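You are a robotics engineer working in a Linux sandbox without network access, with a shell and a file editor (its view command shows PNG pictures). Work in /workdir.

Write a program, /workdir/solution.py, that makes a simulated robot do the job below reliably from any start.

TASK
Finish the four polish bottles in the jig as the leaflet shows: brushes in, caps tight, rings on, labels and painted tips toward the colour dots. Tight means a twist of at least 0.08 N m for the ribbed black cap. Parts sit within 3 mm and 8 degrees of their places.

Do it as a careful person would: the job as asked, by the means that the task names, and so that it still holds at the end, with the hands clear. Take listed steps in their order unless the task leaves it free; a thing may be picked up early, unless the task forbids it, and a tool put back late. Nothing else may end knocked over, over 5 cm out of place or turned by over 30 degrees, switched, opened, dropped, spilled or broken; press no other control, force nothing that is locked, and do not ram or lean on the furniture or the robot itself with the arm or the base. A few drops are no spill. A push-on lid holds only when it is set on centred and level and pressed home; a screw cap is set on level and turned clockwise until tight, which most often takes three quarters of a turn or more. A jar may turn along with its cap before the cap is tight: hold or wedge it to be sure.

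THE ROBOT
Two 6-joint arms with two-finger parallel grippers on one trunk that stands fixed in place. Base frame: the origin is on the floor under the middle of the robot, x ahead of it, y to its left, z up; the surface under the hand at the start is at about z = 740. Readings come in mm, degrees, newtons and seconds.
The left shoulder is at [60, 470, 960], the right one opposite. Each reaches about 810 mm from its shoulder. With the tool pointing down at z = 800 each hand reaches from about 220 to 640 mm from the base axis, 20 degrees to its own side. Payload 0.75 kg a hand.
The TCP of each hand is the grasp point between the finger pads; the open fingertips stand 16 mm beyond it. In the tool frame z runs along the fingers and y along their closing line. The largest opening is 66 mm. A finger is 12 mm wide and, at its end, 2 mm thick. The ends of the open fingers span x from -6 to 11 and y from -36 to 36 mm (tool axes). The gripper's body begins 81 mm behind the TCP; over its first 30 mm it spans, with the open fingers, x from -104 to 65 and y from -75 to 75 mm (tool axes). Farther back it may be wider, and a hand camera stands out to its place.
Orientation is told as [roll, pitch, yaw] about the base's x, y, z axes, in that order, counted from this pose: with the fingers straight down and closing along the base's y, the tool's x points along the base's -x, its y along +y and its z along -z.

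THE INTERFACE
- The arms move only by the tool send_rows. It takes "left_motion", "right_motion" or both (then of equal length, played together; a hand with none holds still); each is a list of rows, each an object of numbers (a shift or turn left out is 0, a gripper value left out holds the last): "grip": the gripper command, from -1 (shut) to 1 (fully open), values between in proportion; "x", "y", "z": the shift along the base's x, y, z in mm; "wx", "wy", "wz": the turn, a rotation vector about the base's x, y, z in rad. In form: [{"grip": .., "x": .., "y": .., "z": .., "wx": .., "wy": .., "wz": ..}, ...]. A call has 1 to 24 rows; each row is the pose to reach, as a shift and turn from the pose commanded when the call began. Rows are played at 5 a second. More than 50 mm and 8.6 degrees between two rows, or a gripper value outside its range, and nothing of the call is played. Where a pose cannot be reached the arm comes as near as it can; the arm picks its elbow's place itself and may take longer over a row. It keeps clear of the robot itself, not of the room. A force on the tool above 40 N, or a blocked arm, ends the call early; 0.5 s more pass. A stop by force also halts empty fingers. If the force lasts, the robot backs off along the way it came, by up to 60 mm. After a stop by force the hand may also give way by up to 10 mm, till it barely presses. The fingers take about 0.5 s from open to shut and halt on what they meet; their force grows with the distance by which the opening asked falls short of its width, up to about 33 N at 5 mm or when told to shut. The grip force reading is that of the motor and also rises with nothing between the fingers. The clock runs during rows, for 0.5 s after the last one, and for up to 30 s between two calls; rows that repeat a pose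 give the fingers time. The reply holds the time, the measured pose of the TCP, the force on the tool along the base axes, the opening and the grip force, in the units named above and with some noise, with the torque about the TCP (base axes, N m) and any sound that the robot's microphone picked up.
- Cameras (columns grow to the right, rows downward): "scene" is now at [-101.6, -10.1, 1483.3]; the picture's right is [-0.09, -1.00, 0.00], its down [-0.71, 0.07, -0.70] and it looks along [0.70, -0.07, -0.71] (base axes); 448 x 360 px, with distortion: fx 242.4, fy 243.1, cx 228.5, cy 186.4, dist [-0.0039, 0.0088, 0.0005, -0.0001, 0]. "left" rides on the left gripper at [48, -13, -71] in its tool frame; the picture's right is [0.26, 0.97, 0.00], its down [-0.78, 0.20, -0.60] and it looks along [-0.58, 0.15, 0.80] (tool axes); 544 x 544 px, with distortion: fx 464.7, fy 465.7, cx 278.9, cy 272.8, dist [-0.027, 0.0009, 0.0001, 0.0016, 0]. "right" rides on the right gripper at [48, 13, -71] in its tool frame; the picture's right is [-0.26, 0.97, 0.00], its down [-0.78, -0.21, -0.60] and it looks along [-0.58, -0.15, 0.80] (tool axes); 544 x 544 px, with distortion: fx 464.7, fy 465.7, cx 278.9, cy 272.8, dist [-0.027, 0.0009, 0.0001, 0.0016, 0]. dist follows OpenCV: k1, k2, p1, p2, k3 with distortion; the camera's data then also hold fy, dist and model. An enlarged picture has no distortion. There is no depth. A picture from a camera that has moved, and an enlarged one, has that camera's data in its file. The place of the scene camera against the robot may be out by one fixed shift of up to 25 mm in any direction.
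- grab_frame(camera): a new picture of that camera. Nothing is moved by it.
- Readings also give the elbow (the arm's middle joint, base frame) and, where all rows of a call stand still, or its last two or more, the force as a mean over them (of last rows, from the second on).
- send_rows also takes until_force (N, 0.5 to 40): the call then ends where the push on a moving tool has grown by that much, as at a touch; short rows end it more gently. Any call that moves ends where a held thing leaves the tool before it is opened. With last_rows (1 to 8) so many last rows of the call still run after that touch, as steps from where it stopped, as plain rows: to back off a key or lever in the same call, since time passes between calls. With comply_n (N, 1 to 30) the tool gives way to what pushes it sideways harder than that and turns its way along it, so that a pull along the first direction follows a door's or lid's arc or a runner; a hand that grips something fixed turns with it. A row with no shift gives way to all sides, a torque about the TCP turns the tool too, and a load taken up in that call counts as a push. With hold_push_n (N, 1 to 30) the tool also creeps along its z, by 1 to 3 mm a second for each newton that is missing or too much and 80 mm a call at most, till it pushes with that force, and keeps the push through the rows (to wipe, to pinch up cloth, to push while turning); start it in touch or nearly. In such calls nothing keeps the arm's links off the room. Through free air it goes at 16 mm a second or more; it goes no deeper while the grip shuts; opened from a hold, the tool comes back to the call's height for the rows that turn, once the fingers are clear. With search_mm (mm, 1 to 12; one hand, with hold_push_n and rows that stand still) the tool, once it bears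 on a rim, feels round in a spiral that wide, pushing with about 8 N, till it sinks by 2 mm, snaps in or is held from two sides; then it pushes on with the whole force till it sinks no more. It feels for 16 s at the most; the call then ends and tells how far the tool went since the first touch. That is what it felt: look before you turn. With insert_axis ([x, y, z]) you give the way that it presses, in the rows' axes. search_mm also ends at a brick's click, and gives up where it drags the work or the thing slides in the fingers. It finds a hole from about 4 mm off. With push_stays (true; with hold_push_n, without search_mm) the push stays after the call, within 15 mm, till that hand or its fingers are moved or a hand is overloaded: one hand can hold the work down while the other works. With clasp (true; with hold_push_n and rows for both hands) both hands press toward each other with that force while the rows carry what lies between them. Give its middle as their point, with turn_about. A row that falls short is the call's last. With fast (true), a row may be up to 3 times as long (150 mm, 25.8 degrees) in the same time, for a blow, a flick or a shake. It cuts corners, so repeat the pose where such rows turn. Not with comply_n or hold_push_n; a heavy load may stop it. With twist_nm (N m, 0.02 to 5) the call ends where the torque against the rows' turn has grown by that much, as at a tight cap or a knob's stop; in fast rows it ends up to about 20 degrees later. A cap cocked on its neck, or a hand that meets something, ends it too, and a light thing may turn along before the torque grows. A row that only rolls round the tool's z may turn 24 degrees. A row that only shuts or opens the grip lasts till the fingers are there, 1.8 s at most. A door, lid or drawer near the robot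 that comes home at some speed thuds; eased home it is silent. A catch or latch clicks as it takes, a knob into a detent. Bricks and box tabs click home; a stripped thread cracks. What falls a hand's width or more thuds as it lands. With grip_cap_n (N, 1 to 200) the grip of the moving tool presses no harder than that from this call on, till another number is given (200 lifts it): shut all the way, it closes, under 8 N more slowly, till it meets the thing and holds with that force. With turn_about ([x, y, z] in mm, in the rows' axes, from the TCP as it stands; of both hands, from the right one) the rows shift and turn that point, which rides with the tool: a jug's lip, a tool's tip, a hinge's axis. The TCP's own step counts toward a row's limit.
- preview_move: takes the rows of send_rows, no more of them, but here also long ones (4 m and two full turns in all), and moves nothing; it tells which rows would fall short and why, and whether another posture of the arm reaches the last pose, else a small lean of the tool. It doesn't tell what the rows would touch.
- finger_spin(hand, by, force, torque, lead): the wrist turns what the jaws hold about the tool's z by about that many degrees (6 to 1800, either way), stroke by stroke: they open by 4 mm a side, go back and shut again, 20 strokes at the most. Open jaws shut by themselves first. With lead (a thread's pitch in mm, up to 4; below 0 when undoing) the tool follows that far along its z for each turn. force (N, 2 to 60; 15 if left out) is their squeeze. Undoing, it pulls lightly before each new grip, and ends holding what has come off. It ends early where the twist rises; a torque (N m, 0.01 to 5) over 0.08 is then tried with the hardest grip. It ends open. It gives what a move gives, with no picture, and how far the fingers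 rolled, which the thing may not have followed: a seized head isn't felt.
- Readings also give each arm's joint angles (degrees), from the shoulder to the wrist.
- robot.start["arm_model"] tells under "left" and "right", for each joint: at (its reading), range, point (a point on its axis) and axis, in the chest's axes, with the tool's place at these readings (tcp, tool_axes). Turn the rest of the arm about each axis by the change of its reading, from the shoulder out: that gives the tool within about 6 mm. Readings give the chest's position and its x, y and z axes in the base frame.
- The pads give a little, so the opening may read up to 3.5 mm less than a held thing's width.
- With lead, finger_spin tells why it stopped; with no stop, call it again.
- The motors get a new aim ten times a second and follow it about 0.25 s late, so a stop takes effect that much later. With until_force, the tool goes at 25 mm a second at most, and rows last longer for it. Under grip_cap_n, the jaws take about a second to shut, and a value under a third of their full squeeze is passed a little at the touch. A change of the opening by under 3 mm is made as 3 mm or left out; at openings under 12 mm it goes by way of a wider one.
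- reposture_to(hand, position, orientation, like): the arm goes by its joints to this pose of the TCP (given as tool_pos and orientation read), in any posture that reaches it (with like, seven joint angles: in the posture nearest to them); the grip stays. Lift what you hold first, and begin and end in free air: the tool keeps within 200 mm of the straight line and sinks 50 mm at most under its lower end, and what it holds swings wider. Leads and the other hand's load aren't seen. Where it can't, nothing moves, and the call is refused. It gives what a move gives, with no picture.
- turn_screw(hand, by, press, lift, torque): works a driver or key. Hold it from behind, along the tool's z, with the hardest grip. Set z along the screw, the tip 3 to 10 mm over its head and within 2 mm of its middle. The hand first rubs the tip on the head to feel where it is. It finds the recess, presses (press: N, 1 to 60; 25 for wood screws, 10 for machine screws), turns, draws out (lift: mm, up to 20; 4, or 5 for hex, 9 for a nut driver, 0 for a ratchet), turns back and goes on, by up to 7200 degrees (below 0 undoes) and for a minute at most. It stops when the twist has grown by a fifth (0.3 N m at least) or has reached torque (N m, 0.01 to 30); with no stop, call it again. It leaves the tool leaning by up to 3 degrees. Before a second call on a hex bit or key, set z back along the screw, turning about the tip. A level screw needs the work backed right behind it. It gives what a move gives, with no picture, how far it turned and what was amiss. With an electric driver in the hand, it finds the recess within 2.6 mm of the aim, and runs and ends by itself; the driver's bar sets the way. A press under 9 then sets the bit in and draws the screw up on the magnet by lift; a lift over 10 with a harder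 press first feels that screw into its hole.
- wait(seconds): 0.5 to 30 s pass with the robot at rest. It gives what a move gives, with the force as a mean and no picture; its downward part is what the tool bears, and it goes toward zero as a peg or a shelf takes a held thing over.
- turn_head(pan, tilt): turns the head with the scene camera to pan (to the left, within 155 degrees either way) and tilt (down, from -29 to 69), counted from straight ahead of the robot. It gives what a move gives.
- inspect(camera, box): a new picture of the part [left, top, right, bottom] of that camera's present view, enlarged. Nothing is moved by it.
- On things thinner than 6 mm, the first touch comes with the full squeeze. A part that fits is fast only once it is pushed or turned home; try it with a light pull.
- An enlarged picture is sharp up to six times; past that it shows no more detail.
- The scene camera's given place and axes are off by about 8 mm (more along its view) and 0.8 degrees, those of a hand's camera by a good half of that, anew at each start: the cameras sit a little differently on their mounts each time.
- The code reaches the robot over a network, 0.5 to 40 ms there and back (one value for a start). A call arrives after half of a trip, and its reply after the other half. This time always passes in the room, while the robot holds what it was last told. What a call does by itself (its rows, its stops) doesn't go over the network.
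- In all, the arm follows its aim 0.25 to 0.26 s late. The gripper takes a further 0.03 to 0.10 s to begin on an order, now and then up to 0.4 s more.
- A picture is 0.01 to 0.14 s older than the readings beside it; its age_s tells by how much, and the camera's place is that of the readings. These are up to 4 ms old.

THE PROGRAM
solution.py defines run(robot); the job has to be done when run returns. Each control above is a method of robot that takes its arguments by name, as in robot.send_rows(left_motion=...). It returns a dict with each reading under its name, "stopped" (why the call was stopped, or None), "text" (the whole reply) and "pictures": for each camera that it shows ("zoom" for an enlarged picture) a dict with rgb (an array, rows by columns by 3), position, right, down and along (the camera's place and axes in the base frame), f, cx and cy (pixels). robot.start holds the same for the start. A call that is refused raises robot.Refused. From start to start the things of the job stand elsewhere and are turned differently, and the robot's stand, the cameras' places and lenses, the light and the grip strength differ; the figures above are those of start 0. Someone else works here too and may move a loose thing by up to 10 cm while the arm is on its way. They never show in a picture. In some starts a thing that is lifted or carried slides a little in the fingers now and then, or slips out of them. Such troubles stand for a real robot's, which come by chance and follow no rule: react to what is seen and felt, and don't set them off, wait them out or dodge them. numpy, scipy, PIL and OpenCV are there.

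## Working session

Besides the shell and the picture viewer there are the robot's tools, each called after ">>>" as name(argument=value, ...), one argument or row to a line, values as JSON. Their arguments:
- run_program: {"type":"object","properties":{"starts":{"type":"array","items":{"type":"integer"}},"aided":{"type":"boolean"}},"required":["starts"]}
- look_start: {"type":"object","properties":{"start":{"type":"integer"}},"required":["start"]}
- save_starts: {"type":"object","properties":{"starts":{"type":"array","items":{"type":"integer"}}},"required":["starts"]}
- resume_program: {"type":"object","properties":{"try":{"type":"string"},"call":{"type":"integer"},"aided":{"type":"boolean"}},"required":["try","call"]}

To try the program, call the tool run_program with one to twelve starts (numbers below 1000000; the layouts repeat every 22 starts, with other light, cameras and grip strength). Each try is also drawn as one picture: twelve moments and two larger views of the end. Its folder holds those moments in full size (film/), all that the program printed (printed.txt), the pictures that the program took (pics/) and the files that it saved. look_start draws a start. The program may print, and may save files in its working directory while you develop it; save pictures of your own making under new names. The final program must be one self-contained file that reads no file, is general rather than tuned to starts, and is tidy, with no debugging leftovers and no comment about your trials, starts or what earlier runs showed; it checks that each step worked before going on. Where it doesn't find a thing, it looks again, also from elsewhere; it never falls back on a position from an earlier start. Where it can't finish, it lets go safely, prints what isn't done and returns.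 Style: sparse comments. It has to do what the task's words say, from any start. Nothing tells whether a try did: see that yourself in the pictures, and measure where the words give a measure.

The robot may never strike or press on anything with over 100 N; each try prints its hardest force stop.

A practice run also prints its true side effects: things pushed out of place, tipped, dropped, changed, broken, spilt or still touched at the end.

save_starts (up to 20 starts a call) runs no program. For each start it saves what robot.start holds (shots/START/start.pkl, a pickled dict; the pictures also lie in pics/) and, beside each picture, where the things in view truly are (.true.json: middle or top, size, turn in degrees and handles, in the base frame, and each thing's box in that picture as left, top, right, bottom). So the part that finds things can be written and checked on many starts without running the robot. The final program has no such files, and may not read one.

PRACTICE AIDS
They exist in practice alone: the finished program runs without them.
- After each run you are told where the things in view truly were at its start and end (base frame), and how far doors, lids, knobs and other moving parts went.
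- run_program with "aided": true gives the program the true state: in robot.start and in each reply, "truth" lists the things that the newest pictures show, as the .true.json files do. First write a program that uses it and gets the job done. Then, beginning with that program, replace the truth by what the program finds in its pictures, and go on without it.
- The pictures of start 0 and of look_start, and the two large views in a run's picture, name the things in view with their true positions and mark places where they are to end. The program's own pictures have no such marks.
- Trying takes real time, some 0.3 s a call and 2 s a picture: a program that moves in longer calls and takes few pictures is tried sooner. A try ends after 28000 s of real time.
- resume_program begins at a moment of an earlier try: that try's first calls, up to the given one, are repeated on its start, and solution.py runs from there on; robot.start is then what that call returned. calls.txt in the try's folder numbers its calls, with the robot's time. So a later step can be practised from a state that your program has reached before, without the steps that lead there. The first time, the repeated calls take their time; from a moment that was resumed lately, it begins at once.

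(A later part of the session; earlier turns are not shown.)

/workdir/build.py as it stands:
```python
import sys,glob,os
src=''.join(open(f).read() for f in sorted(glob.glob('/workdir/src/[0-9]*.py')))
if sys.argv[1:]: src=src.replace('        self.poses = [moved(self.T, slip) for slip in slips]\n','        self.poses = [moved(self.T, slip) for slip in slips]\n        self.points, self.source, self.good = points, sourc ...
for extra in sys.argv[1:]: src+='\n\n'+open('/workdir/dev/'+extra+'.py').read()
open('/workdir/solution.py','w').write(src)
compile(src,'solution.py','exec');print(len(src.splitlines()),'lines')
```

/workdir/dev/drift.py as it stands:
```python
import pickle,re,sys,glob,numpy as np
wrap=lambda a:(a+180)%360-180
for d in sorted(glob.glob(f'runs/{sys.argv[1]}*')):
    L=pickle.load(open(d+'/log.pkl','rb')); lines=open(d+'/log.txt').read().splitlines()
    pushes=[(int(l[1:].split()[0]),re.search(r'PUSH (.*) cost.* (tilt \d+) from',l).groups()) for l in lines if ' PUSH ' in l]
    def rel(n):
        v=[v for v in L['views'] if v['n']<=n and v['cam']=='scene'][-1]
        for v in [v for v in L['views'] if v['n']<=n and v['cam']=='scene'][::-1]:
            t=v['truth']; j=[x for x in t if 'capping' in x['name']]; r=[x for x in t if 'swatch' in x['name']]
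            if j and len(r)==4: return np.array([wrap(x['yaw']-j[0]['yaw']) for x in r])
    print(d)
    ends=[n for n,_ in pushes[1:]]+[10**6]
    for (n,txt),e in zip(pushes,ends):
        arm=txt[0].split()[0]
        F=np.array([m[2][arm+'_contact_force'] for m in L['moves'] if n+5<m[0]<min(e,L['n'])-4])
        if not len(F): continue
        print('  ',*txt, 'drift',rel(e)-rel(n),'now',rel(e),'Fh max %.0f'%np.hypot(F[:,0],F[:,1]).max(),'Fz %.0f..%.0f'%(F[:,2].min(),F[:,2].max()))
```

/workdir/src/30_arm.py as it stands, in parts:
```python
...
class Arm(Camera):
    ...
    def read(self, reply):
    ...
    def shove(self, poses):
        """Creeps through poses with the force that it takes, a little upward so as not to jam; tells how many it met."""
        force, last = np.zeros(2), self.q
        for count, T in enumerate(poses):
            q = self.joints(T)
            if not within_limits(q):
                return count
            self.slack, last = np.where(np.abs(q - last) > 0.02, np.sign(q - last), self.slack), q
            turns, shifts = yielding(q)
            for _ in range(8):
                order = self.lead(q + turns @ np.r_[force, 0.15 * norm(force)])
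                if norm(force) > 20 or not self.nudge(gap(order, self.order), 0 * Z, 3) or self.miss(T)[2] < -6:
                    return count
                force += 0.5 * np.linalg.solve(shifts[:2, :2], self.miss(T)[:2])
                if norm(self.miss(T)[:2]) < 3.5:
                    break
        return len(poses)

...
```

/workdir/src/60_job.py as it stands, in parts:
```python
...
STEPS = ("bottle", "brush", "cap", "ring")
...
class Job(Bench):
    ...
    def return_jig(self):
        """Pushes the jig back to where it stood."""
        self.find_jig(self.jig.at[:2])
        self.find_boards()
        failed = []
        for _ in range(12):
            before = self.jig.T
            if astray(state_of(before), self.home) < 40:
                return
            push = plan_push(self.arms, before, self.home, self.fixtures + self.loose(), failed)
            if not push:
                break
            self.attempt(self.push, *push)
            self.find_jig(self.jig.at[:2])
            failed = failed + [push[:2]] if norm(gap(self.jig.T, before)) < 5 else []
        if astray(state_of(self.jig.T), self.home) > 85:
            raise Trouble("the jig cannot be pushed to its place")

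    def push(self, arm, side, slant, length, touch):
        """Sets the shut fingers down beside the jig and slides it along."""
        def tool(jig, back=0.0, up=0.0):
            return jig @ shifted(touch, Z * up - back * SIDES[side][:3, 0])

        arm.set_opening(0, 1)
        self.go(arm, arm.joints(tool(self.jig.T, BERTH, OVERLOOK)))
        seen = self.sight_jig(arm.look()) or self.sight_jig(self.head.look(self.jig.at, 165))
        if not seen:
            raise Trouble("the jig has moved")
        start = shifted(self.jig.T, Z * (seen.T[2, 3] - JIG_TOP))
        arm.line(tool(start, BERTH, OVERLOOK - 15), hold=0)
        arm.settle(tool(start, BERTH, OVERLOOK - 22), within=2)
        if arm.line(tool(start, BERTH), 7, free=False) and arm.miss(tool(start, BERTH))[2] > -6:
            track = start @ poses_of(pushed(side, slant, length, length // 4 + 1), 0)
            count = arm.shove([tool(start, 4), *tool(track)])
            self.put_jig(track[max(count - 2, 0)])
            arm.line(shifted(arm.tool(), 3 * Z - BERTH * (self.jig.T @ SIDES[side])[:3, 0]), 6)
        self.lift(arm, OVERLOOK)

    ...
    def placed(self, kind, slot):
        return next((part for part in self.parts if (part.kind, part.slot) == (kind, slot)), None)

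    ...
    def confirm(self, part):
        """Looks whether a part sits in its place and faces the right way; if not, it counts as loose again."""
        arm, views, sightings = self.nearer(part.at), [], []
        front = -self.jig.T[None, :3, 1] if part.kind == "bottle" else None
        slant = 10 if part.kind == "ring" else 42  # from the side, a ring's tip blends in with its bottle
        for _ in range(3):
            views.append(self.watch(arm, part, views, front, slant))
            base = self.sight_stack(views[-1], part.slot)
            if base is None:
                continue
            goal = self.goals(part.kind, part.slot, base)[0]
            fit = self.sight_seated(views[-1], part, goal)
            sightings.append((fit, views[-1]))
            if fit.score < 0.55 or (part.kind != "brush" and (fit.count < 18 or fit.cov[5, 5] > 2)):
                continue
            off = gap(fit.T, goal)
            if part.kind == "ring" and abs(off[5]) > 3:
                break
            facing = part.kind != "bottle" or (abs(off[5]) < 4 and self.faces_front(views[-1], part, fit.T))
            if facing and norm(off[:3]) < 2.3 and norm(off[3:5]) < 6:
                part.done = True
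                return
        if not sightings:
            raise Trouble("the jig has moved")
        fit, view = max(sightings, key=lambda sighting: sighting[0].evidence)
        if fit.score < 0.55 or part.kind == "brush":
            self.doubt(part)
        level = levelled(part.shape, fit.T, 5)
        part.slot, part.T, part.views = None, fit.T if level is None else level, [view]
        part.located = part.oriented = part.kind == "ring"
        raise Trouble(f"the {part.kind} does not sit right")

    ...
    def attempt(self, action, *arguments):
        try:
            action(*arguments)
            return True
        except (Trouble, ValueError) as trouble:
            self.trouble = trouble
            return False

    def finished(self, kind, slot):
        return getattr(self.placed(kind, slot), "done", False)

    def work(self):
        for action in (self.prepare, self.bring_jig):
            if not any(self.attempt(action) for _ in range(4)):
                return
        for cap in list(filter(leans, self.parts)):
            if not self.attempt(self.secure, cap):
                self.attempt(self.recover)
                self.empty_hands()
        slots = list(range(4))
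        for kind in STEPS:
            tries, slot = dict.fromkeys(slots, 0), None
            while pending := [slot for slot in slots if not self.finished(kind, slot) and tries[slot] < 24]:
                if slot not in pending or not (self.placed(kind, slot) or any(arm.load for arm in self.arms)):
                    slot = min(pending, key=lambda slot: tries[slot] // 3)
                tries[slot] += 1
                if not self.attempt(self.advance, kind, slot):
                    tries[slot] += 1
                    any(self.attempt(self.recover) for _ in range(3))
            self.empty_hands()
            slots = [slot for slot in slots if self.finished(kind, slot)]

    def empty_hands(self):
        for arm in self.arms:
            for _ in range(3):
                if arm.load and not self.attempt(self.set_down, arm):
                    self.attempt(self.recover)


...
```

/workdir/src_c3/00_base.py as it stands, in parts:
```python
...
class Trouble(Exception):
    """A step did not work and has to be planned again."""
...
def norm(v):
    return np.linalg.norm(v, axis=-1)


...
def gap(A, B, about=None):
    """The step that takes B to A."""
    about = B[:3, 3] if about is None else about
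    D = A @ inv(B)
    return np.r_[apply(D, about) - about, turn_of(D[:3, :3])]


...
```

```bash
cd /workdir && cp -r src src_slow && sed -i 's|pushed(side, slant, length, length // 4 + 1), 0)|pushed(side, slant, length, length // 20 + 2), 0)|' src/60_job.py && sed -i 's|self.nudge(gap(order, self.order), 0 \* Z, 3) or|self.nudge(gap(order, self.order), 0 * Z) or|' src/30_arm.py && diff -r src src_slow; python3 build.py log trace back
```

```text
diff -r src/30_arm.py src_slow/30_arm.py
226c226
<                 if norm(force) > 20 or not self.nudge(gap(order, self.order), 0 * Z) or self.miss(T)[2] < -6:
---
>                 if norm(force) > 20 or not self.nudge(gap(order, self.order), 0 * Z, 3) or self.miss(T)[2] < -6:
diff -r src/60_job.py src_slow/60_job.py
110c110
<             track = start @ poses_of(pushed(side, slant, length, length // 20 + 2), 0)
---
>             track = start @ poses_of(pushed(side, slant, length, length // 4 + 1), 0)
2769 lines
```

>>> resume_program(
  try="061_start2128",
  call=1275,
  aided=true,
)

```text
start 2128: the program ran to its end; ended at 2157 s after 214 calls; force stops 0; side effects: none; picture: runs/064_start2128/film.png
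truly, at the start (base frame, mm): capping jig middle [547.0, -53.0, 752.0], turned -168.0 degrees; square pink bottle middle [606.0, 262.0, 772.0], turned -65.0 degrees; pink swatch ring middle [542.0, 348.0, 753.0], turned -90.0 degrees; square teal bottle middle [496.0, 250.0, 772.0], turned -130.0 degrees; bottle brush middle [543.0, -209.0, 778.0], turned -90.0 degrees; teal swatch ring middle [723.0, 341.0, 748.0], turned 55.0 degrees; square purple bottle middle [675.0, 272.0, 772.0], turned -90.0 degrees; bottle brush middle [609.0, -209.0, 778.0], turned -90.0 degrees; purple swatch ring middle [476.0, 348.0, 753.0], turned -90.0 degrees; square orange bottle middle [543.0, 272.0, 772.0], turned -90.0 degrees; bottle brush middle [675.0, -209.0, 778.0], turned -90.0 degrees; orange swatch ring middle [628.0, 363.0, 753.0], turned -39.0 degrees; ribbed black cap middle [418.0, -286.0, 750.0], turned 171.0 degrees; ribbed black cap middle [523.0, -376.0, 750.0], turned 90.0 degrees; ribbed black cap middle [469.0, -368.0, 750.0], turned 73.0 degrees; ribbed black cap middle [675.0, -281.0, 766.0], turned -90.0 degrees
truly, at the end (base frame, mm): capping jig middle [555.0, -48.0, 752.0], turned -169.0 degrees; square pink bottle middle [661.0, -29.0, 773.0], turned -169.0 degrees; pink swatch ring middle [657.0, -18.0, 790.0], turned -164.0 degrees; square teal bottle middle [590.0, -43.0, 773.0], turned -168.0 degrees; teal swatch ring middle [587.0, -32.0, 790.0], turned -164.0 degrees; square purple bottle middle [521.0, -57.0, 773.0], turned -169.0 degrees; purple swatch ring middle [519.0, -46.0, 790.0], turned -170.0 degrees; square orange bottle middle [450.0, -72.0, 773.0], turned -169.0 degrees; orange swatch ring middle [449.0, -61.0, 790.0], turned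 -170.0 degrees; ribbed black cap middle [661.0, -29.0, 803.0], turned -24.0 degrees; ribbed black cap middle [521.0, -57.0, 803.0], turned -152.0 degrees; ribbed black cap middle [590.0, -43.0, 803.0], turned -4.0 degrees; ribbed black cap middle [450.0, -72.0, 803.0], turned 112.0 degrees; black powder jar middle [446.0, -490.0, 761.0], turned -90.0 degrees; purple powder jar middle [446.0, -555.0, 761.0], turned -90.0 degrees; yellow powder jar middle [511.0, -490.0, 761.0], turned -90.0 degrees
All four bottles are finished.
```

```bash
cd /workdir; grep -n "PUSH\|shove\|BEFORE\|AFTER" runs/064_start2128/log.txt | cut -c1-170 | head -120; python3 dev/drift.py 064
```

```text
3:[1277 1918s v1] BEFORE ([344.0, -19.0, 752.0], -120.0, 0) [(-120.0, 0), (-119.0, 0), (-120.0, 0), (-118.0, 0)] [-120.0, -120.0, -120.0, -120.0]
6:[1282 1918s v6] PUSH left 4 shift [-21.13  96.84  -5.38] cost 0.5 tilt 24 from (346.8,-20.2,765.0) yaw -120 tilt 0.0 astray 440 home [ 549.23  -54.36 -167.67]
10:[1289 1936s v7]     shove 0 went 6.3 miss [ 0.1 -0.8  0.2] force [0. 0.] F [-3.8, 7.0, 2.3]
11:[1290 1937s v7]     shove 1 went 4.8 miss [-0.   0.3  0.1] force [ 0.2 -0.5] F [-3.8, 8.5, 3.0]
12:[1291 1938s v7]     shove 2 went 4.7 miss [15.6  1.   4.3] force [ 0.1 -0.3] F [-15.2, 17.2, 7.7]
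13:[1292 1939s v7]     shove 2 went 3.8 miss [12.4  3.   3.6] force [ 4.2 -3.6] F [-12.9, 12.2, 4.9]
14:[1293 1939s v7]     shove 2 went 2.5 miss [9.8 3.5 2.7] force [ 6.9 -5. ] F [-13.2, 9.2, 4.6]
15:[1294 1940s v7]     shove 2 went 3.3 miss [6.4 3.7 1.9] force [ 8.8 -5.6] F [-9.7, 4.3, -0.2]
16:[1295 1941s v7]     shove 2 went 2.3 miss [4.2 3.2 1.5] force [ 9.7 -5.2] F [-12.7, 7.0, 1.1]
17:[1296 1942s v7]     shove 2 went 4.4 miss [0.2 1.3 1. ] force [10.1 -4.6] F [-9.9, 4.5, 0.1]
18:[1297 1942s v7]     shove 3 went 19.0 miss [-2.6 -1.3 -1.7] force [ 9.9 -4. ] F [-13.4, 12.9, 4.5]
19:[1298 1943s v7]     shove 4 went 20.0 miss [-6.3 -2.8 -2.5] force [ 9.4 -4. ] F [-14.5, 12.7, 4.9]
20:[1299 1944s v7]     shove 4 went 0.7 miss [-7.  -3.  -2.4] force [ 8.3 -3.8] F [-12.3, 11.8, 4.2]
21:[1300 1944s v7]     shove 4 went 0.1 miss [-7.1 -3.1 -2.4] force [ 7.1 -3.5] F [-9.6, 11.2, 4.0]
22:[1301 1945s v7]     shove 4 went 0.0 miss [-7.1 -3.1 -2.3] force [ 5.8 -3.2] F [-9.6, 10.0, 3.8]
23:[1302 1946s v7]     shove 4 went 0.1 miss [-7.1 -3.2 -2.3] force [ 4.6 -2.9] F [-5.5, 7.3, 3.4]
24:[1303 1947s v7]     shove 4 went 0.3 miss [-6.8 -3.1 -2.2] force [ 3.3 -2.7] F [-4.5, 5.3, 3.6]
25:[1304 1947s v7]     shove 4 went 0.4 miss [-6.5 -2.7 -2.2] force [ 2.2 -2.5] F [-3.7, 5.0, 2.5]
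26:[1305 1948s v7]     shove 4 went 1.4 miss [-5.5 -1.8 -2.2] force [ 1.  -2.1] F [-1.4, 5.6, 3.5]
27:[1306 1949s v7]     shove 5 went 5.0 miss [11.2 -1.7  2.7] force [-0.2 -1.6] F [-12.6, 17.9, 6.2]
28:[1307 1950s v7]     shove 5 went 3.7 miss [8.8 1.3 2.3] force [ 3.6 -5.5] F [-13.9, 16.0, 3.4]
29:[1308 1950s v7]     shove 5 went 1.5 miss [7.7 2.4 1. ] force [ 5.9 -7.2] F [-14.9, 14.5, 4.4]
30:[1309 1951s v7]     shove 5 went 1.4 miss [6.3 2.9 0.2] force [ 7.6 -8.1] F [-11.4, 12.2, 1.7]
31:[1310 1952s v7]     shove 5 went 0.5 miss [ 5.8  3.1 -0. ] force [ 8.7 -8.4] F [-12.0, 11.1, 3.4]
32:[1311 1952s v7]     shove 5 went 1.9 miss [ 3.9  3.7 -0.3] force [ 9.6 -8.4] F [-12.2, 6.2, 2.3]
33:[1312 1953s v7]     shove 5 went 3.2 miss [ 0.6  3.  -1.4] force [ 9.8 -7.6] F [-8.6, 6.4, 0.7]
34:[1313 1954s v7]     shove 6 went 19.2 miss [-2.5  0.4 -4.1] force [ 9.1 -6.3] F [-13.4, 12.9, 3.9]
35:[1314 1955s v7]     shove 7 went 14.9 miss [-1.  -1.3 -3.7] force [ 8.3 -5.4] F [-13.8, 13.3, 2.4]
50:[1334 1970s v22] PUSH right 11 shift [-70.   0.   0.] cost 0.1 tilt 12 from (425.1,-66.7,765.0) yaw -137 tilt 0.0 astray 270 home [ 549.23  -54.36 -167.67]
54:[1342 1989s v23]     shove 0 went 4.8 miss [1.3 1.5 0.5] force [0. 0.] F [-4.1, -5.7, 2.2]
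55:[1343 1990s v23]     shove 1 went 4.2 miss [1.2 1.2 0.1] force [0.8 0.8] F [-4.0, -5.4, 2.9]
56:[1344 1991s v23]     shove 2 went 5.2 miss [10.7  9.7  1.7] force [1.4 1.5] F [-17.4, -18.5, 14.9]
57:[1345 1991s v23]     shove 2 went 8.7 miss [4.1 3.6 1.4] force [7.3 7.2] F [-11.6, -9.4, 0.3]
58:[1346 1992s v23]     shove 2 went 3.8 miss [ 1.2  0.9 -0.2] force [9.5 9.3] F [-13.0, -12.5, 6.1]
59:[1347 1993s v23]     shove 3 went 17.1 miss [ 1.4  1.2 -0.3] force [10.2  9.9] F [-10.9, -10.4, 2.3]
60:[1348 1994s v23]     shove 4 went 19.9 miss [-0.4 -0.4 -2.8] force [10.9 10.7] F [-12.1, -11.7, 0.2]
61:[1349 1994s v23]     shove 5 went 16.8 miss [ 0.7 -0.6 -3.5] force [10.7 10.4] F [-15.1, -15.4, 6.1]
67:[1354 2002s v25] PUSH left 2 shift [ -0.25  58.88 -29.52] cost 0.6 tilt 36 from (476.6,-18.9,765.0) yaw -138 tilt 0.0 astray 190 home [ 549.23  -54.36 -167.67]
71:[1361 2018s v26]     shove 0 went 5.7 miss [-0.3 -1.9 -0.1] force [0. 0.] F [-6.7, 6.5, 3.3]
72:[1362 2018s v26]     shove 1 went 4.5 miss [ 0.7 -0.6 -0.9] force [ 0.5 -0.6] F [-6.3, 8.2, 3.0]
73:[1363 2019s v26]     shove 2 went 12.7 miss [ 3.4 -5.   4.8] force [ 1.1 -1.1] F [-11.6, 12.9, 4.9]
74:[1364 2020s v26]     shove 2 went 5.8 miss [-2.4 -4.4  1. ] force [ 4.5 -4.2] F [-7.8, 7.9, 3.0]
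75:[1365 2021s v26]     shove 2 went 0.8 miss [-3.3 -4.4  0.5] force [ 4.8 -5.1] F [-7.5, 9.0, 2.7]
76:[1366 2022s v26]     shove 2 went 0.1 miss [-3.4 -4.4  0.4] force [ 4.6 -5.7] F [-9.5, 9.6, 1.5]
77:[1367 2022s v26]     shove 2 went 3.0 miss [-1.6 -1.9  0.4] force [ 4.4 -6.2] F [-5.9, 8.4, 2.1]
78:[1368 2023s v26]     shove 3 went 18.9 miss [ 3.7  6.  -6.7] force [ 4.3 -6.4] F [-10.7, 10.2, 3.4]
93:[1388 2037s v41] PUSH right 11 shift [-74.88  -7.45 -18.63] cost 0.0 tilt 12 from (493.2,-36.0,765.0) yaw -147 tilt 0.0 astray 137 home [ 549.23  -54.36 -167.67]
97:[1396 2055s v42]     shove 0 went 7.0 miss [ 0.8  1.2 -0.1] force [0. 0.] F [-6.0, -4.8, 2.2]
98:[1397 2056s v42]     shove 1 went 5.2 miss [-0.   0.3 -0.9] force [0.5 0.7] F [-5.5, -5.0, 2.7]
99:[1398 2056s v42]     shove 2 went 9.2 miss [ 2.1  7.8 -0.7] force [0.6 0.8] F [-7.2, -12.5, 7.9]
100:[1399 2057s v42]     shove 2 went 2.7 miss [ 2.1  5.  -0.8] force [2.9 4.4] F [-12.3, -16.7, 6.7]
101:[1400 2058s v42]     shove 2 went 0.1 miss [ 2.   4.9 -0.8] force [4.7 7. ] F [-10.3, -15.6, 6.1]
102:[1401 2058s v42]     shove 2 went 3.8 miss [ 1.3  1.1 -1.8] force [6.4 9.4] F [-9.6, -15.5, 4.2]
103:[1402 2059s v42]     shove 3 went 18.9 miss [ 3.3 -1.7 -3.2] force [ 7.1 10.1] F [-9.6, -12.7, 0.0]
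104:[1403 2060s v42]     shove 3 went 1.2 miss [ 2.7 -2.8 -3.6] force [ 7.8 10.2] F [-11.5, -11.6, 1.7]
105:[1404 2060s v42]     shove 3 went 0.2 miss [ 2.6 -3.  -3.7] force [8.1 9.6] F [-12.3, -13.1, 5.1]
106:[1405 2061s v42]     shove 3 went 0.2 miss [ 2.5 -3.1 -3.7] force [8.3 8.9] F [-12.0, -11.1, 4.2]
107:[1406 2062s v42]     shove 3 went 0.1 miss [ 2.4 -3.2 -3.7] force [8.4 8.1] F [-10.0, -9.5, 4.6]
108:[1407 2063s v42]     shove 3 went 0.1 miss [ 2.4 -3.3 -3.5] force [8.5 7.3] F [-14.2, -13.8, 5.3]
109:[1408 2064s v42]     shove 3 went 0.0 miss [ 2.4 -3.3 -3.5] force [8.6 6.5] F [-11.6, -9.2, 4.9]
110:[1409 2064s v42]     shove 3 went 0.1 miss [ 2.4 -3.4 -3.5] force [8.7 5.6] F [-12.9, -8.1, 6.5]
111:[1410 2065s v42]     shove 4 went 15.0 miss [-2.4  1.7 -3.7] force [8.7 4.7] F [-13.2, -13.0, 5.2]
112:[1411 2066s v42]     shove 5 went 16.3 miss [-4.3  3.2 -3.7] force [8.3 4.9] F [-13.3, -14.2, 5.3]
113:[1412 2066s v42]     shove 5 went 0.0 miss [-4.3  3.2 -3.7] force [7.7 5.3] F [-13.1, -15.1, 4.9]
114:[1413 2067s v42]     shove 5 went 0.0 miss [-4.3  3.2 -3.8] force [7.1 5.6] F [-12.0, -15.2, 4.1]
115:[1414 2068s v42]     shove 5 went 0.0 miss [-4.3  3.2 -3.7] force [6.5 6. ] F [-10.1, -12.5, 4.4]
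116:[1415 2069s v42]     shove 5 went 0.0 miss [-4.3  3.2 -3.8] force [5.9 6.4] F [-10.3, -15.9, 3.9]
117:[1416 2070s v42]     shove 5 went 0.8 miss [-4.1  2.4 -4. ] force [5.3 6.8] F [-9.1, -13.8, 4.2]
118:[1417 2070s v42]     shove 5 went 0.2 miss [-4.   2.2 -4. ] force [4.5 6.8] F [-8.9, -14.7, 4.0]
119:[1418 2071s v42]     shove 5 went 0.3 miss [-3.9  1.9 -4.1] force [3.8 6.8] F [-7.9, -14.3, 4.7]
120:[1419 2072s v42]     shove 6 went 17.0 miss [ 3.7 -0.  -4.2] force [3.  6.7] F [-12.5, -17.3, 8.9]
121:[1420 2072s v42]     shove 6 went 0.5 miss [ 4.  -0.5 -4.4] force [4.2 7.7] F [-13.4, -18.8, 6.9]
122:[1421 2073s v42]     shove 6 went 1.7 miss [ 3.6 -2.2 -4.6] force [5.3 8.5] F [-12.3, -17.7, 5.3]
123:[1422 2074s v42]     shove 6 went 0.8 miss [ 3.5 -3.  -4.8] force [5.9 8.4] F [-9.0, -11.2, 6.1]
124:[1423 2075s v42]     shove 6 went 0.5 miss [ 3.4 -3.6 -4.7] force [6.3 7.9] F [-8.7, -10.3, 4.6]
125:[1424 2075s v42]     shove 6 went 0.9 miss [ 3.6 -4.5 -4.8] force [6.5 7.2] F [-12.7, -14.0, 3.6]
126:[1425 2076s v42]     shove 6 went 0.1 miss [ 3.7 -4.6 -4.8] force [6.5 6.1] F [-10.8, -11.8, 4.3]
127:[1426 2077s v42]     shove 6 went 0.1 miss [ 3.6 -4.7 -4.8] force [6.5 5. ] F [-14.1, -14.1, 4.3]
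128:[1427 2078s v42]     shove 7 went 14.3 miss [ 3.7 -1.8 -4.7] force [6.5 3.8] F [-15.0, -15.4, 5.4]
129:[1428 2078s v42]     shove 7 went 0.2 miss [ 3.6 -1.9 -4.6] force [7.2 3.9] F [-17.2, -17.1, 7.6]
130:[1429 2079s v42]     shove 7 went 0.1 miss [ 3.5 -1.9 -4.6] force [7.9 4. ] F [-15.5, -15.1, 5.7]
131:[1430 2080s v42]     shove 7 went 0.2 miss [ 3.4 -2.1 -4.6] force [8.5 4.1] F [-16.8, -15.6, 6.7]
132:[1431 2080s v42]     shove 7 went 0.2 miss [ 3.2 -2.2 -4.9] force [9. 4.] F [-16.7, -13.1, 5.1]
133:[1432 2081s v42]     shove 7 went 0.2 miss [ 3.  -2.3 -5. ] force [9.5 3.9] F [-18.1, -14.1, 4.3]
134:[1433 2082s v42]     shove 7 went 0.1 miss [ 2.9 -2.3 -5. ] force [9.8 3.6] F [-16.4, -12.3, 4.7]
135:[1434 2082s v42]     shove 7 went 0.1 miss [ 2.8 -2.4 -5. ] force [10.2  3.3] F [-14.1, -6.8, 5.1]
142:[1440 2091s v45] PUSH left 2 shift [ 11.08  28.86 -12.  ] cost 0.6 tilt 36 from (543.7,19.9,765.0) yaw -160 tilt 0.0 astray 151 home [ 549.23  -54.36 -167.67]
146:[1447 2106s v46]     shove 0 went 5.3 miss [-0.4 -1.   0.8] force [0. 0.] F [-11.0, 7.6, 3.2]
147:[1448 2107s v46]     shove 1 went 3.8 miss [ 0.1 -1.1  1.6] force [ 0.1 -0.2] F [-11.7, 8.8, 3.6]
148:[1449 2108s v46]     shove 2 went 9.8 miss [ -4.7 -15.5   5.4] force [ 0.6 -0.6] F [-16.5, 13.5, 5.3]
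149:[1450 2109s v46]     shove 2 went 4.9 miss [ -6.2 -10.8   1.6] force [ 3.9 -4.7] F [-10.9, 11.7, 1.7]
150:[1451 2110s v46]     shove 2 went 3.6 miss [-5.4 -7.1  0.8] force [ 4.4 -6.3] F [-9.3, 10.0, 2.6]
151:[1452 2110s v46]     shove 2 went 5.3 miss [-1.8 -3.1  0.7] force [ 3.9 -6.8] F [-11.9, 14.1, 2.0]
152:[1453 2111s v46]     shove 2 went 0.7 miss [-1.7 -2.4  0.8] force [ 4.1 -7.3] F [-9.1, 12.3, 1.2]
153:[1454 2112s v46]     shove 3 went 20.8 miss [ 1.3  4.2 -5.4] force [ 4.  -7.5] F [-14.7, 11.8, 3.7]
154:[1455 2112s v46]     shove 3 went 3.4 miss [ 3.5  6.9 -3.1] force [ 3.  -6.4] F [-15.9, 12.6, 4.3]
155:[1456 2113s v46]     shove 3 went 1.0 miss [ 4.5  7.1 -2.1] force [ 2.3 -5.1] F [-14.4, 12.4, 3.8]
156:[1457 2114s v46]     shove 3 went 0.9 miss [ 3.7  7.  -2.3] force [ 2.2 -4.2] F [-16.1, 11.6, 3.3]
157:[1458 2115s v46]     shove 3 went 0.3 miss [ 3.3  6.8 -2.5] force [ 1.5 -2.9] F [-5.8, 4.0, 2.3]
158:[1459 2115s v46]     shove 3 went 1.0 miss [ 2.3  6.8 -2.9] force [ 0.7 -1.6] F [-0.3, -0.6, 3.3]
159:[1460 2116s v46]     shove 3 went 0.5 miss [ 2.1  6.3 -2.7] force [-0.7  0.2] F [2.7, -0.9, 1.7]
160:[1461 2117s v46]     shove 3 went 1.1 miss [ 1.5  5.4 -2.5] force [-2.   1.8] F [3.0, -2.7, 2.7]
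166:[1466 2125s v48] PUSH left 4 shift [10.64 43.33  2.42] cost 0.0 tilt 36 from (550.6,-4.7,765.0) yaw -170 tilt 0.0 astray 100 home [ 549.23  -54.36 -167.67]
170:[1473 2141s v49]     shove 0 went 6.4 miss [0.7 0.  1.2] force [0. 0.] F [-12.8, 7.8, 3.4]
171:[1474 2142s v49]     shove 1 went 3.4 miss [-0.  -0.8  0.5] force [ 0.4 -0.3] F [-13.1, 9.6, 3.3]
172:[1475 2142s v49]     shove 2 went 6.3 miss [ -8.2 -16.1   6. ] force [ 0.7 -0.6] F [-17.0, 16.1, 4.7]
173:[1476 2143s v49]     shove 2 went 1.4 miss [ -9.6 -15.8   5. ] force [ 3.1 -4.9] F [-13.7, 15.0, 3.2]
174:[1477 2144s v49]     shove 2 went 2.6 miss [-10.1 -13.2   3. ] force [ 4.6 -8.4] F [-11.5, 15.9, 3.6]
175:[1478 2145s v49]     shove 2 went 4.7 miss [-9.8 -8.5  0.9] force [  4.7 -10.5] F [5.5, 5.5, -0.6]
176:[1479 2145s v49]     shove 2 went 9.0 miss [-3.3 -2.   0.5] force [  3.2 -10.5] F [-8.4, 15.9, 2.8]
177:[1480 2146s v49]     shove 2 went 2.6 miss [-1.4 -0.2  0.2] force [  2.3 -10.1] F [-2.4, 10.1, 1.5]
178:[1481 2147s v49]     shove 3 went 11.3 miss [-2.3 -3.9  0.3] force [ 1.7 -9.6] F [-16.3, 21.9, 5.1]
179:[1482 2148s v49]     shove 3 went 7.6 miss [ 1.3  2.8 -1.4] force [  2.1 -10.5] F [-12.9, 17.7, 4.1]
180:[1483 2148s v49]     shove 4 went 11.1 miss [-0.1 -0.9 -0.8] force [ 1.6 -9.7] F [-17.1, 21.6, 4.4]
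186:[1489 2157s v52] AFTER ([555.0, -48.0, 752.0], -169.0, 0) [(-164.0, 0), (-164.0, 0), (-170.0, 0), (-170.0, 0)] [-169.0, -168.0, -169.0, -169.0] astray 19
runs/064_start2128
   left 4 shift [-21.13  96.84  -5.38] tilt 24 drift [ 1.  1. -1. -2.] now [ 1.  2. -1.  0.] Fh max 23 Fz -6..8
   right 11 shift [-70.   0.   0.] tilt 12 drift [1. 1. 0. 0.] now [ 2.  3. -1.  0.] Fh max 25 Fz 0..15
   left 2 shift [ -0.25  58.88 -29.52] tilt 36 drift [0. 0. 0. 0.] now [ 2.  3. -1.  0.] Fh max 17 Fz -6..5
   right 11 shift [-74.88  -7.45 -18.63] tilt 12 drift [1. 1. 0. 0.] now [ 3.  4. -1.  0.] Fh max 24 Fz -4..9
   left 2 shift [ 11.08  28.86 -12.  ] tilt 36 drift [ 1.  0.  0. -1.] now [ 4.  4. -1. -1.] Fh max 21 Fz 1..5
   left 4 shift [10.64 43.33  2.42] tilt 36 drift [1. 1. 0. 0.] now [ 5.  5. -1. -1.] Fh max 28 Fz -7..5
```

```bash
cd /workdir && for f in runs/0[4-6]*/log.txt; do grep -q "twirl" $f && { echo "== $f"; grep -B4 -A4 "\] twirl" $f | cut -c1-200 | grep -v "== advance"; }; done 2>/dev/null | head -150; ls runs/0[4-6]*/log.txt | wc -l
```

```text
== runs/040_start10/log.txt
[1358 2127s v149] find_jig (362.3,27.8,765.0) yaw 107 tilt 0.0 remote 14 [([363.0, 26.0, 752.0], 107.0, 0)]
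[1358 2127s v149] == recover [] real 1090
[1358 2127s v149] plan pin-ring right final True cost 0.3 w 28.0 open 44 tilt 1/0 to (391.3,-76.3,790.0) yaw 107 tilt 0.0
[1368 2143s v150] grasp pin-ring (391.2,-75.5,791.4) yaw 121 tilt 0.6 opening 26.9 held [ 0.03  0.   -0.34]
[1373 2149s v150] twirl 
[1377 2157s v151] sight_seated 0.00 n0 [0. 0. 0. 0. 0. 0.] 144.0
[1379 2160s v152] confirm OK pin-ring 0 [([402.0, -75.0, 790.0], 108.0, 0)] jig [([363.0, 26.0, 752.0], 107.0, 0)]
[1379 2160s v152] plan tea-ring right final True cost 0.7 w 28.0 open 44 tilt 2/0 to (371.3,-7.6,790.0) yaw 107 tilt 0.0
[1388 2177s v153] grasp tea-ring (372.1,-8.8,789.5) yaw 77 tilt 2.0 opening 26.9 held [-0.75  0.    0.22]
[1393 2184s v153] twirl 
[1397 2192s v154] sight_seated 0.46 n26 [-0.1  0.8 -0.2 -0.5  0.5 23.2] 0.3
[1399 2196s v155] confirm OK tea-ring 1 [([381.0, -5.0, 790.0], 107.0, 0)] jig [([363.0, 26.0, 752.0], 107.0, 0)]
[1399 2196s v155] plan pur-ring left final True cost 0.6 w 28.0 open 44 tilt 3/0 to (349.3,60.9,790.0) yaw 107 tilt 0.0
[1409 2219s v156] grasp pur-ring (349.2,63.4,791.0) yaw 162 tilt 3.4 opening 26.9 held [0.96 0.   0.98]
[1414 2226s v156] twirl 
[1417 2231s v157] confirm OK pur-ring 2 [([359.0, 63.0, 790.0], 107.0, 0)] jig [([363.0, 26.0, 752.0], 107.0, 0)]
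[1417 2231s v157] plan ora-ring left final True cost 0.5 w 28.0 open 44 tilt 3/0 to (327.9,131.1,790.0) yaw 107 tilt 0.0
[1425 2246s v158] grasp ora-ring (328.1,130.7,790.6) yaw 99 tilt 3.8 opening 26.9 held [0.7  0.   1.21]
[1430 2252s v158] twirl 
[1433 2258s v159] sight_seated 0.00 n0 [-0. -0.  0.  0.  0.  0.] 144.0
[1435 2261s v160] confirm OK ora-ring 3 [([339.0, 131.0, 790.0], 107.0, 0)] jig [([363.0, 26.0, 752.0], 107.0, 0)]
[1436 2267s v160] == park [] real 1153
== runs/040_start13/log.txt
[1350 2126s v152] find_jig (332.5,4.7,765.0) yaw 82 tilt 0.0 remote 3 [([330.0, 5.0, 752.0], 82.0, 0)]
[1350 2126s v152] == recover [] real 1103
[1350 2126s v152] plan pin-ring right final True cost 0.3 w 28.0 open 44 tilt 1/0 to (314.5,-101.9,790.0) yaw 82 tilt 0.0
[1357 2138s v153] grasp pin-ring (315.5,-102.3,790.5) yaw 97 tilt 0.7 opening 27.0 held [-0.6   0.   -0.89]
[1362 2144s v153] twirl 
[1366 2151s v154] sight_seated 0.84 n12 [-0.4 -0.1  1.4 -0.8  0.4  1.9] 27.8
[1368 2154s v155] confirm OK pin-ring 0 [([321.0, -103.0, 790.0], 82.0, 0)] jig [([330.0, 5.0, 752.0], 82.0, 0)]
[1368 2154s v155] plan tea-ring right final True cost 0.5 w 28.0 open 44 tilt 3/0 to (324.4,-30.9,790.0) yaw 82 tilt 0.0
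[1376 2168s v156] grasp tea-ring (324.2,-29.9,790.3) yaw 52 tilt 3.0 opening 27.3 held [-0.22  0.    0.63]
[1381 2175s v156] twirl 
[1385 2183s v157] sight_seated 0.82 n10 [ -0.2   0.1  -0.2   0.4   0.1 -22.8] 19.8
[1387 2187s v158] confirm OK tea-ring 1 [([332.0, -33.0, 790.0], 81.0, 0)] jig [([330.0, 5.0, 752.0], 82.0, 0)]
[1387 2187s v158] plan pur-ring left final True cost 0.5 w 28.0 open 44 tilt 2/0 to (334.1,40.5,790.0) yaw 82 tilt 0.0
[1395 2204s v159] grasp pur-ring (334.1,41.0,790.2) yaw 137 tilt 2.4 opening 27.0 held [0.55 0.   0.41]
[1400 2212s v159] twirl 
[1403 2218s v160] sight_seated 0.61 n15 [-0.4 -0.  -0.1 -0.3 -0.8 -8.6] 0.6
[1405 2221s v161] confirm OK pur-ring 2 [([343.0, 39.0, 790.0], 81.0, 0)] jig [([330.0, 5.0, 752.0], 82.0, 0)]
[1405 2221s v161] plan ora-ring left final True cost 0.3 w 28.0 open 44 tilt 4/0 to (344.5,112.5,790.0) yaw 82 tilt 0.0
[1413 2237s v162] grasp ora-ring (345.5,111.2,789.8) yaw 69 tilt 5.2 opening 27.9 held [-0.28  0.   -0.4 ]
[1418 2243s v162] twirl 
[1421 2248s v163] sight_seated 0.41 n19 [  0.1   0.2   0.1  -0.2  -0.1 -32.7] 1.2
[1423 2252s v164] confirm OK ora-ring 3 [([353.0, 111.0, 790.0], 82.0, 0)] jig [([330.0, 5.0, 752.0], 82.0, 0)]
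[1425 2259s v164] == park [] real 1172
== runs/040_start20/log.txt
[1290 1974s v137] find_jig (337.3,26.9,765.0) yaw -61 tilt 0.0 remote 17 [([334.0, 27.0, 752.0], -62.0, 0)]
[1290 1974s v137] == recover [] real 1032
[1290 1974s v137] plan pin-ring left final True cost 0.7 w 28.0 open 44 tilt 4/0 to (288.4,123.3,790.0) yaw -61 tilt 0.0
[1299 1990s v138] grasp pin-ring (289.7,123.2,790.7) yaw -46 tilt 4.6 opening 27.2 held [-0.28  0.   -0.27]
[1304 1996s v138] twirl 
[1307 2002s v139] confirm OK pin-ring 0 [([276.0, 118.0, 790.0], -62.0, 0)] jig [([334.0, 27.0, 752.0], -62.0, 0)]
[1307 2002s v139] plan tea-ring left final True cost 0.6 w 28.0 open 44 tilt 3/0 to (322.5,59.9,790.0) yaw -62 tilt 0.0
[1315 2020s v140] grasp tea-ring (322.3,61.2,789.2) yaw -91 tilt 3.8 opening 27.2 held [-0.35  0.    0.86]
[1320 2027s v140] twirl 
[1323 2031s v141] sight_seated 0.45 n16 [ -0.3   1.   -0.8   0.3   0.6 -32.6] 0.3
[1325 2034s v142] confirm OK tea-ring 1 [([309.0, 56.0, 790.0], -61.0, 0)] jig [([334.0, 27.0, 752.0], -62.0, 0)]
[1325 2034s v142] plan pur-ring right final True cost 0.2 w 28.0 open 44 tilt 3/0 to (357.2,-3.0,790.0) yaw -62 tilt 0.0
[1335 2055s v143] grasp pur-ring (357.3,-3.2,788.9) yaw -1 tilt 2.7 opening 27.2 held [0.82 0.   0.59]
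[1340 2064s v143] twirl 
[1343 2068s v144] sight_seated 0.00 n0 [0. 0. 0. 0. 0. 0.] 144.0
[1345 2071s v145] confirm OK pur-ring 2 [([343.0, -9.0, 790.0], -62.0, 0)] jig [([334.0, 27.0, 752.0], -62.0, 0)]
[1345 2071s v145] plan ora-ring right final True cost 0.2 w 28.0 open 44 tilt 3/0 to (391.8,-66.7,790.0) yaw -62 tilt 0.0
[1353 2083s v146] grasp ora-ring (392.8,-67.0,790.3) yaw -69 tilt 4.1 opening 27.2 held [0.57 0.   1.02]
[1358 2089s v146] twirl 
[1361 2093s v147] sight_seated 0.53 n14 [   0.2   -1.4   -0.6   -0.8    1.4 -170.5] 23.9
[1363 2097s v148] confirm OK ora-ring 3 [([378.0, -73.0, 790.0], -62.0, 0)] jig [([334.0, 27.0, 752.0], -62.0, 0)]
[1363 2097s v148] == park [] real 1091
== runs/040_start8/log.txt
[1355 2045s v157] find_jig (352.8,38.0,765.0) yaw -63 tilt 0.0 remote 12 [([354.0, 36.0, 752.0], -63.0, 0)]
[1355 2045s v157] == recover [] real 1085
[1355 2045s v157] plan pin-ring left final True cost 0.6 w 28.0 open 44 tilt 4/0 to (306.2,135.5,790.0) yaw -63 tilt 0.0
[1364 2060s v158] grasp pin-ring (307.1,135.7,791.0) yaw -48 tilt 4.7 opening 27.3 held [-0.8   0.    0.59]
[1369 2067s v158] twirl 
[1372 2073s v159] confirm OK pin-ring 0 [([299.0, 128.0, 790.0], -63.0, 0)] jig [([354.0, 36.0, 752.0], -63.0, 0)]
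[1372 2073s v159] plan tea-ring left final True cost 0.5 w 28.0 open 44 tilt 2/0 to (339.1,71.8,790.0) yaw -63 tilt 0.0
[1379 2083s v160] grasp tea-ring (340.1,72.6,789.6) yaw -94 tilt 2.8 opening 26.7 held [ 0.48  0.   -0.03]
[1384 2090s v160] twirl 
[1387 2093s v161] sight_seated 0.00 n0 [-0. -0.  0.  0.  0.  0.] 144.0
[1389 2098s v162] sight_seated 0.83 n34 [-0.8  0.8  0.2  1.8  0.4 -8. ] 0.4
[1392 2104s v163] sight_seated 0.87 n23 [ 0.5  0.8 -0.2 -1.1 -1.8 -6.6] 0.2
[1392 2104s v163] TROUBLE advance ['ring', 1] the ring does not sit right
--
[1420 2155s v172] find_jig (352.7,38.0,765.0) yaw -63 tilt 0.0 remote 12 [([354.0, 36.0, 752.0], -63.0, 0)]
[1420 2155s v172] == recover [] real 1137
[1420 2155s v172] plan ora-ring right final True cost 0.2 w 28.0 open 44 tilt 0/0 to (404.6,-56.8,790.0) yaw -63 tilt 0.0
[1429 2170s v173] grasp ora-ring (404.9,-57.2,788.9) yaw -72 tilt 0.5 opening 28.1 held [-0.74  0.   -1.11]
[1434 2176s v173] twirl 
[1437 2179s v174] sight_seated 0.88 n15 [-0.1 -0.2  0.4 -0.1 -1.1 -6.2] 0.1
[1439 2183s v175] sight_seated 0.75 n22 [-0.1  0.1 -0.5  2.4  0.5 -7. ] 0.3
[1441 2187s v176] sight_seated 0.78 n33 [ -0.1   0.2  -0.3   2.4  -0.  -10.3] 0.6
[1441 2187s v176] TROUBLE advance ['ring', 3] the ring does not sit right
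--
[1445 2194s v178] find_jig (352.8,38.0,765.0) yaw -63 tilt 0.0 remote 12 [([354.0, 36.0, 752.0], -63.0, 0)]
[1445 2194s v178] == recover [] real 1157
[1445 2194s v178] plan tea-ring left final True cost 0.5 w 28.0 open 44 tilt 2/0 to (339.0,71.4,790.0) yaw -63 tilt 0.0
[1452 2206s v179] grasp tea-ring (338.6,73.0,789.9) yaw -70 tilt 1.9 opening 27.0 held [0.33 0.   0.68]
[1457 2211s v179] twirl 
[1460 2215s v180] confirm OK tea-ring 1 [([331.0, 66.0, 790.0], -63.0, 0)] jig [([354.0, 36.0, 752.0], -63.0, 0)]
[1464 2219s v183] find_boards (570.9,307.6,748.0) yaw 2 tilt 0.0 | (574.8,-239.2,748.0) yaw -0 tilt 0.0 racked 0
[1465 2219s v184] survey missing []
--
[1473 2236s v188] find_jig (352.7,38.0,765.0) yaw -63 tilt 0.0 remote 12 [([354.0, 36.0, 752.0], -63.0, 0)]
[1473 2236s v188] == recover [] real 1179
[1473 2236s v188] plan ora-ring right final True cost 0.2 w 28.0 open 44 tilt 2/0 to (404.6,-56.8,790.0) yaw -63 tilt 0.0
[1481 2250s v189] grasp ora-ring (404.7,-56.6,789.7) yaw -69 tilt 2.5 opening 27.0 held [-0.87  0.   -0.79]
[1486 2256s v189] twirl 
[1489 2260s v190] sight_seated 0.00 n0 [-0. -0.  0.  0.  0.  0.] 144.0
[1491 2263s v191] confirm OK ora-ring 3 [([397.0, -64.0, 790.0], -66.0, 0)] jig [([354.0, 36.0, 752.0], -63.0, 0)]
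[1495 2267s v194] find_boards (570.9,307.6,748.0) yaw 2 tilt 0.0 | (574.8,-239.2,748.0) yaw -0 tilt 0.0 racked 0
== runs/041_start100/log.txt
[1400 2131s v152] confirm OK ora-ring 3 [([356.0, 107.0, 790.0], 79.0, 0)] jig [([328.0, 2.0, 752.0], 79.0, 0)]
[1400 2131s v152] plan tea-ring right final True cost 0.5 w 28.0 open 44 tilt 0/0 to (318.4,-33.5,790.0) yaw 79 tilt 0.0
[1408 2148s v153] grasp tea-ring (319.7,-34.9,790.2) yaw 67 tilt 0.1 opening 26.9 held [-0.24  0.   -0.84]
[1413 2155s v153] twirl 
[1416 2160s v154] sight_seated 0.00 n0 [ 0. -0.  0.  0.  0.  0.] 144.0
[1418 2164s v155] confirm OK tea-ring 1 [([328.0, -37.0, 790.0], 79.0, 0)] jig [([328.0, 2.0, 752.0], 79.0, 0)]
[1418 2164s v155] == park [] real 1288
== runs/041_start103/log.txt
[1462 2311s v155] confirm OK ora-ring 3 [([390.0, 75.0, 790.0], 65.0, 0)] jig [([337.0, -21.0, 752.0], 65.0, 0)]
[1462 2311s v155] plan tea-ring right final True cost 0.6 w 28.0 open 44 tilt 0/0 to (320.7,-53.8,790.0) yaw 64 tilt 0.0
[1473 2335s v156] grasp tea-ring (320.3,-55.0,790.9) yaw 70 tilt 0.1 opening 27.0 held [-0.6   0.    0.62]
[1478 2341s v156] twirl 
[1481 2347s v157] confirm OK tea-ring 1 [([329.0, -58.0, 790.0], 64.0, 0)] jig [([337.0, -21.0, 752.0], 65.0, 0)]
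[1481 2347s v157] == park [] real 1402
[1482 2352s v157] == park [] real 1403
== runs/041_start104/log.txt
[1297 1977s v141] confirm OK ora-ring 3 [([285.0, -121.0, 790.0], -122.0, 0)] jig [([351.0, -35.0, 752.0], -123.0, 0)]
[1297 1977s v141] plan pin-ring left final True cost 0.1 w 28.0 open 44 tilt 0/0 to (416.4,54.4,790.0) yaw -123 tilt 0.0
[1307 1997s v142] grasp pin-ring (416.1,54.9,790.1) yaw -141 tilt 0.2 opening 27.0 held [ 0.06  0.   -0.28]
[1312 2004s v142] twirl 
[1315 2008s v143] confirm OK pin-ring 0 [([405.0, 60.0, 790.0], -123.0, 0)] jig [([351.0, -35.0, 752.0], -123.0, 0)]
[1316 2012s v143] == park [] real 1235
[1316 2012s v143] == park [] real 1235
== runs/042_start110/log.txt
[1325 1980s v145] confirm OK ora-ring 3 [([351.0, -86.0, 790.0], -74.0, 0)] jig [([329.0, 19.0, 752.0], -74.0, 0)]
[1325 1980s v145] plan pur-ring right final True cost 0.4 w 28.0 open 44 tilt 0/0 to (346.3,-14.9,790.0) yaw -74 tilt 0.0
[1332 1992s v146] grasp pur-ring (344.8,-14.0,789.6) yaw -96 tilt 0.7 opening 26.7 held [-0.25  0.   -0.43]
[1337 1999s v146] twirl 
[1340 2002s v147] confirm OK pur-ring 2 [([331.0, -18.0, 790.0], -73.0, 0)] jig [([329.0, 19.0, 752.0], -74.0, 0)]
[1340 2002s v147] == park [] real 1041
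[1341 2006s v147] == park [] real 1043
== runs/042_start111/log.txt
[1388 2094s v135] plan pur-ring left final True cost 0.4 w 28.0 open 44 tilt 0/0 to (326.0,31.7,790.0) yaw 85 tilt 0.0
[1396 2109s v136] settle 3 [ 1.3 -2.3  2.7 -0.3 -0.1 -0.1]
[1398 2112s v136] grasp pur-ring (327.3,33.2,790.9) yaw 101 tilt 0.2 opening 27.0 held [ 0.37  0.   -0.07]
[1403 2119s v136] twirl 
[1407 2127s v137] confirm OK pur-ring 2 [([342.0, 34.0, 790.0], 89.0, 0)] jig [([332.0, -3.0, 752.0], 86.0, 0)]
93
```

```bash
cd /workdir && python3 - <<'EOF'
import re
p='src/60_job.py'; s=open(p).read()
def rep(a,b):
    global s
    assert s.count(a)==1,(s.count(a),a); s=s.replace(a,b)
rep("length // 20 + 2), 0)","length // 5 + 2), 0)")
rep("""            failed = failed + [push[:2]] if norm(gap(self.jig.T, before)) < 5 else []
""","""            failed = failed + [push[:2]] if norm(gap(self.jig.T, before)) < 5 else []
            if not failed:
                self.mind_rings()
""")
rep("""    def push(self, arm, side, slant, length, touch):""","""    def mind_rings(self):
        \"\"\"The rings creep round on their bottles while the jig slides, so they are checked and turned back.\"\"\"
        slots = [slot for slot in range(4) if self.finished("ring", slot)]
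        for slot in slots:
            self.attempt(self.confirm, self.placed("ring", slot))
        self.finish("ring", slots)

    def push(self, arm, side, slant, length, touch):""")
rep("""        slant = 10 if part.kind == "ring" else 42  # from the side, a ring's tip blends in with its bottle
""","""        slant = 10 if part.kind == "ring" else 42  # from the side, a ring's tip blends in with its bottle
        leeway = 7 if norm((part.at - arm.shoulder)[:2]) > 690 else 4 if part.done else 3
""")
rep("""abs(off[5]) > 3:
                break
""","""abs(off[5]) > leeway:
                part.done = False
                break
""")
rep("""        if not sightings:
            raise Trouble("the jig has moved")
        fit, view = max(""","""        if part.done:
            return
        if not sightings:
            raise Trouble("the jig has moved")
        fit, view = max(""")
rep("""        for kind in STEPS:
            tries, slot = dict.fromkeys(slots, 0), None
            while pending := [slot for slot in slots if not self.finished(kind, slot) and tries[slot] < 24]:
                if slot not in pending or not (self.placed(kind, slot) or any(arm.load for arm in self.arms)):
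                    slot = min(pending, key=lambda slot: tries[slot] // 3)
                tries[slot] += 1
                if not self.attempt(self.advance, kind, slot):
                    tries[slot] += 1
                    any(self.attempt(self.recover) for _ in range(3))
            self.empty_hands()
            slots = [slot for slot in slots if self.finished(kind, slot)]
""","""        for kind in STEPS:
            self.finish(kind, slots)
            slots = [slot for slot in slots if self.finished(kind, slot)]
""")
rep("""    def work(self):""","""    def finish(self, kind, slots):
        \"\"\"Does one step of the leaflet for these slots.\"\"\"
        tries, slot = dict.fromkeys(slots, 0), None
        while pending := [slot for slot in slots if not self.finished(kind, slot) and tries[slot] < 24]:
            if slot not in pending or not (self.placed(kind, slot) or any(arm.load for arm in self.arms)):
                slot = min(pending, key=lambda slot: tries[slot] // 3)
            tries[slot] += 1
            if not self.attempt(self.advance, kind, slot):
                tries[slot] += 1
                any(self.attempt(self.recover) for _ in range(3))
        self.empty_hands()

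    def work(self):""")
open(p,'w').write(s)
EOF
python3 build.py log trace back
```

```text
2786 lines
```

>>> resume_program(
  try="061_start2128",
  call=1275,
  aided=true,
)

```text
start 2128: the program ran to its end; ended at 2231 s after 230 calls; force stops 0; side effects: none; picture: runs/065_start2128/film.png
truly, at the start (base frame, mm): capping jig middle [547.0, -53.0, 752.0], turned -168.0 degrees; square pink bottle middle [606.0, 262.0, 772.0], turned -65.0 degrees; pink swatch ring middle [542.0, 348.0, 753.0], turned -90.0 degrees; square teal bottle middle [496.0, 250.0, 772.0], turned -130.0 degrees; bottle brush middle [543.0, -209.0, 778.0], turned -90.0 degrees; teal swatch ring middle [723.0, 341.0, 748.0], turned 55.0 degrees; square purple bottle middle [675.0, 272.0, 772.0], turned -90.0 degrees; bottle brush middle [609.0, -209.0, 778.0], turned -90.0 degrees; purple swatch ring middle [476.0, 348.0, 753.0], turned -90.0 degrees; square orange bottle middle [543.0, 272.0, 772.0], turned -90.0 degrees; bottle brush middle [675.0, -209.0, 778.0], turned -90.0 degrees; orange swatch ring middle [628.0, 363.0, 753.0], turned -39.0 degrees; ribbed black cap middle [418.0, -286.0, 750.0], turned 171.0 degrees; ribbed black cap middle [523.0, -376.0, 750.0], turned 90.0 degrees; ribbed black cap middle [469.0, -368.0, 750.0], turned 73.0 degrees; ribbed black cap middle [675.0, -281.0, 766.0], turned -90.0 degrees
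truly, at the end (base frame, mm): capping jig middle [535.0, -37.0, 752.0], turned -169.0 degrees; square pink bottle middle [641.0, -18.0, 773.0], turned -169.0 degrees; pink swatch ring middle [638.0, -8.0, 790.0], turned -166.0 degrees; square teal bottle middle [571.0, -33.0, 773.0], turned -169.0 degrees; teal swatch ring middle [568.0, -23.0, 790.0], turned -167.0 degrees; square purple bottle middle [500.0, -48.0, 773.0], turned -169.0 degrees; purple swatch ring middle [498.0, -38.0, 790.0], turned -169.0 degrees; square orange bottle middle [430.0, -62.0, 773.0], turned -169.0 degrees; orange swatch ring middle [427.0, -52.0, 790.0], turned -170.0 degrees; ribbed black cap middle [641.0, -18.0, 803.0], turned -24.0 degrees; ribbed black cap middle [500.0, -48.0, 803.0], turned -152.0 degrees; ribbed black cap middle [571.0, -33.0, 803.0], turned -4.0 degrees; ribbed black cap middle [430.0, -62.0, 803.0], turned 112.0 degrees; black powder jar middle [446.0, -490.0, 761.0], turned -90.0 degrees; purple powder jar middle [446.0, -555.0, 761.0], turned -90.0 degrees; yellow powder jar middle [511.0, -490.0, 761.0], turned -90.0 degrees
All four bottles are finished.
```

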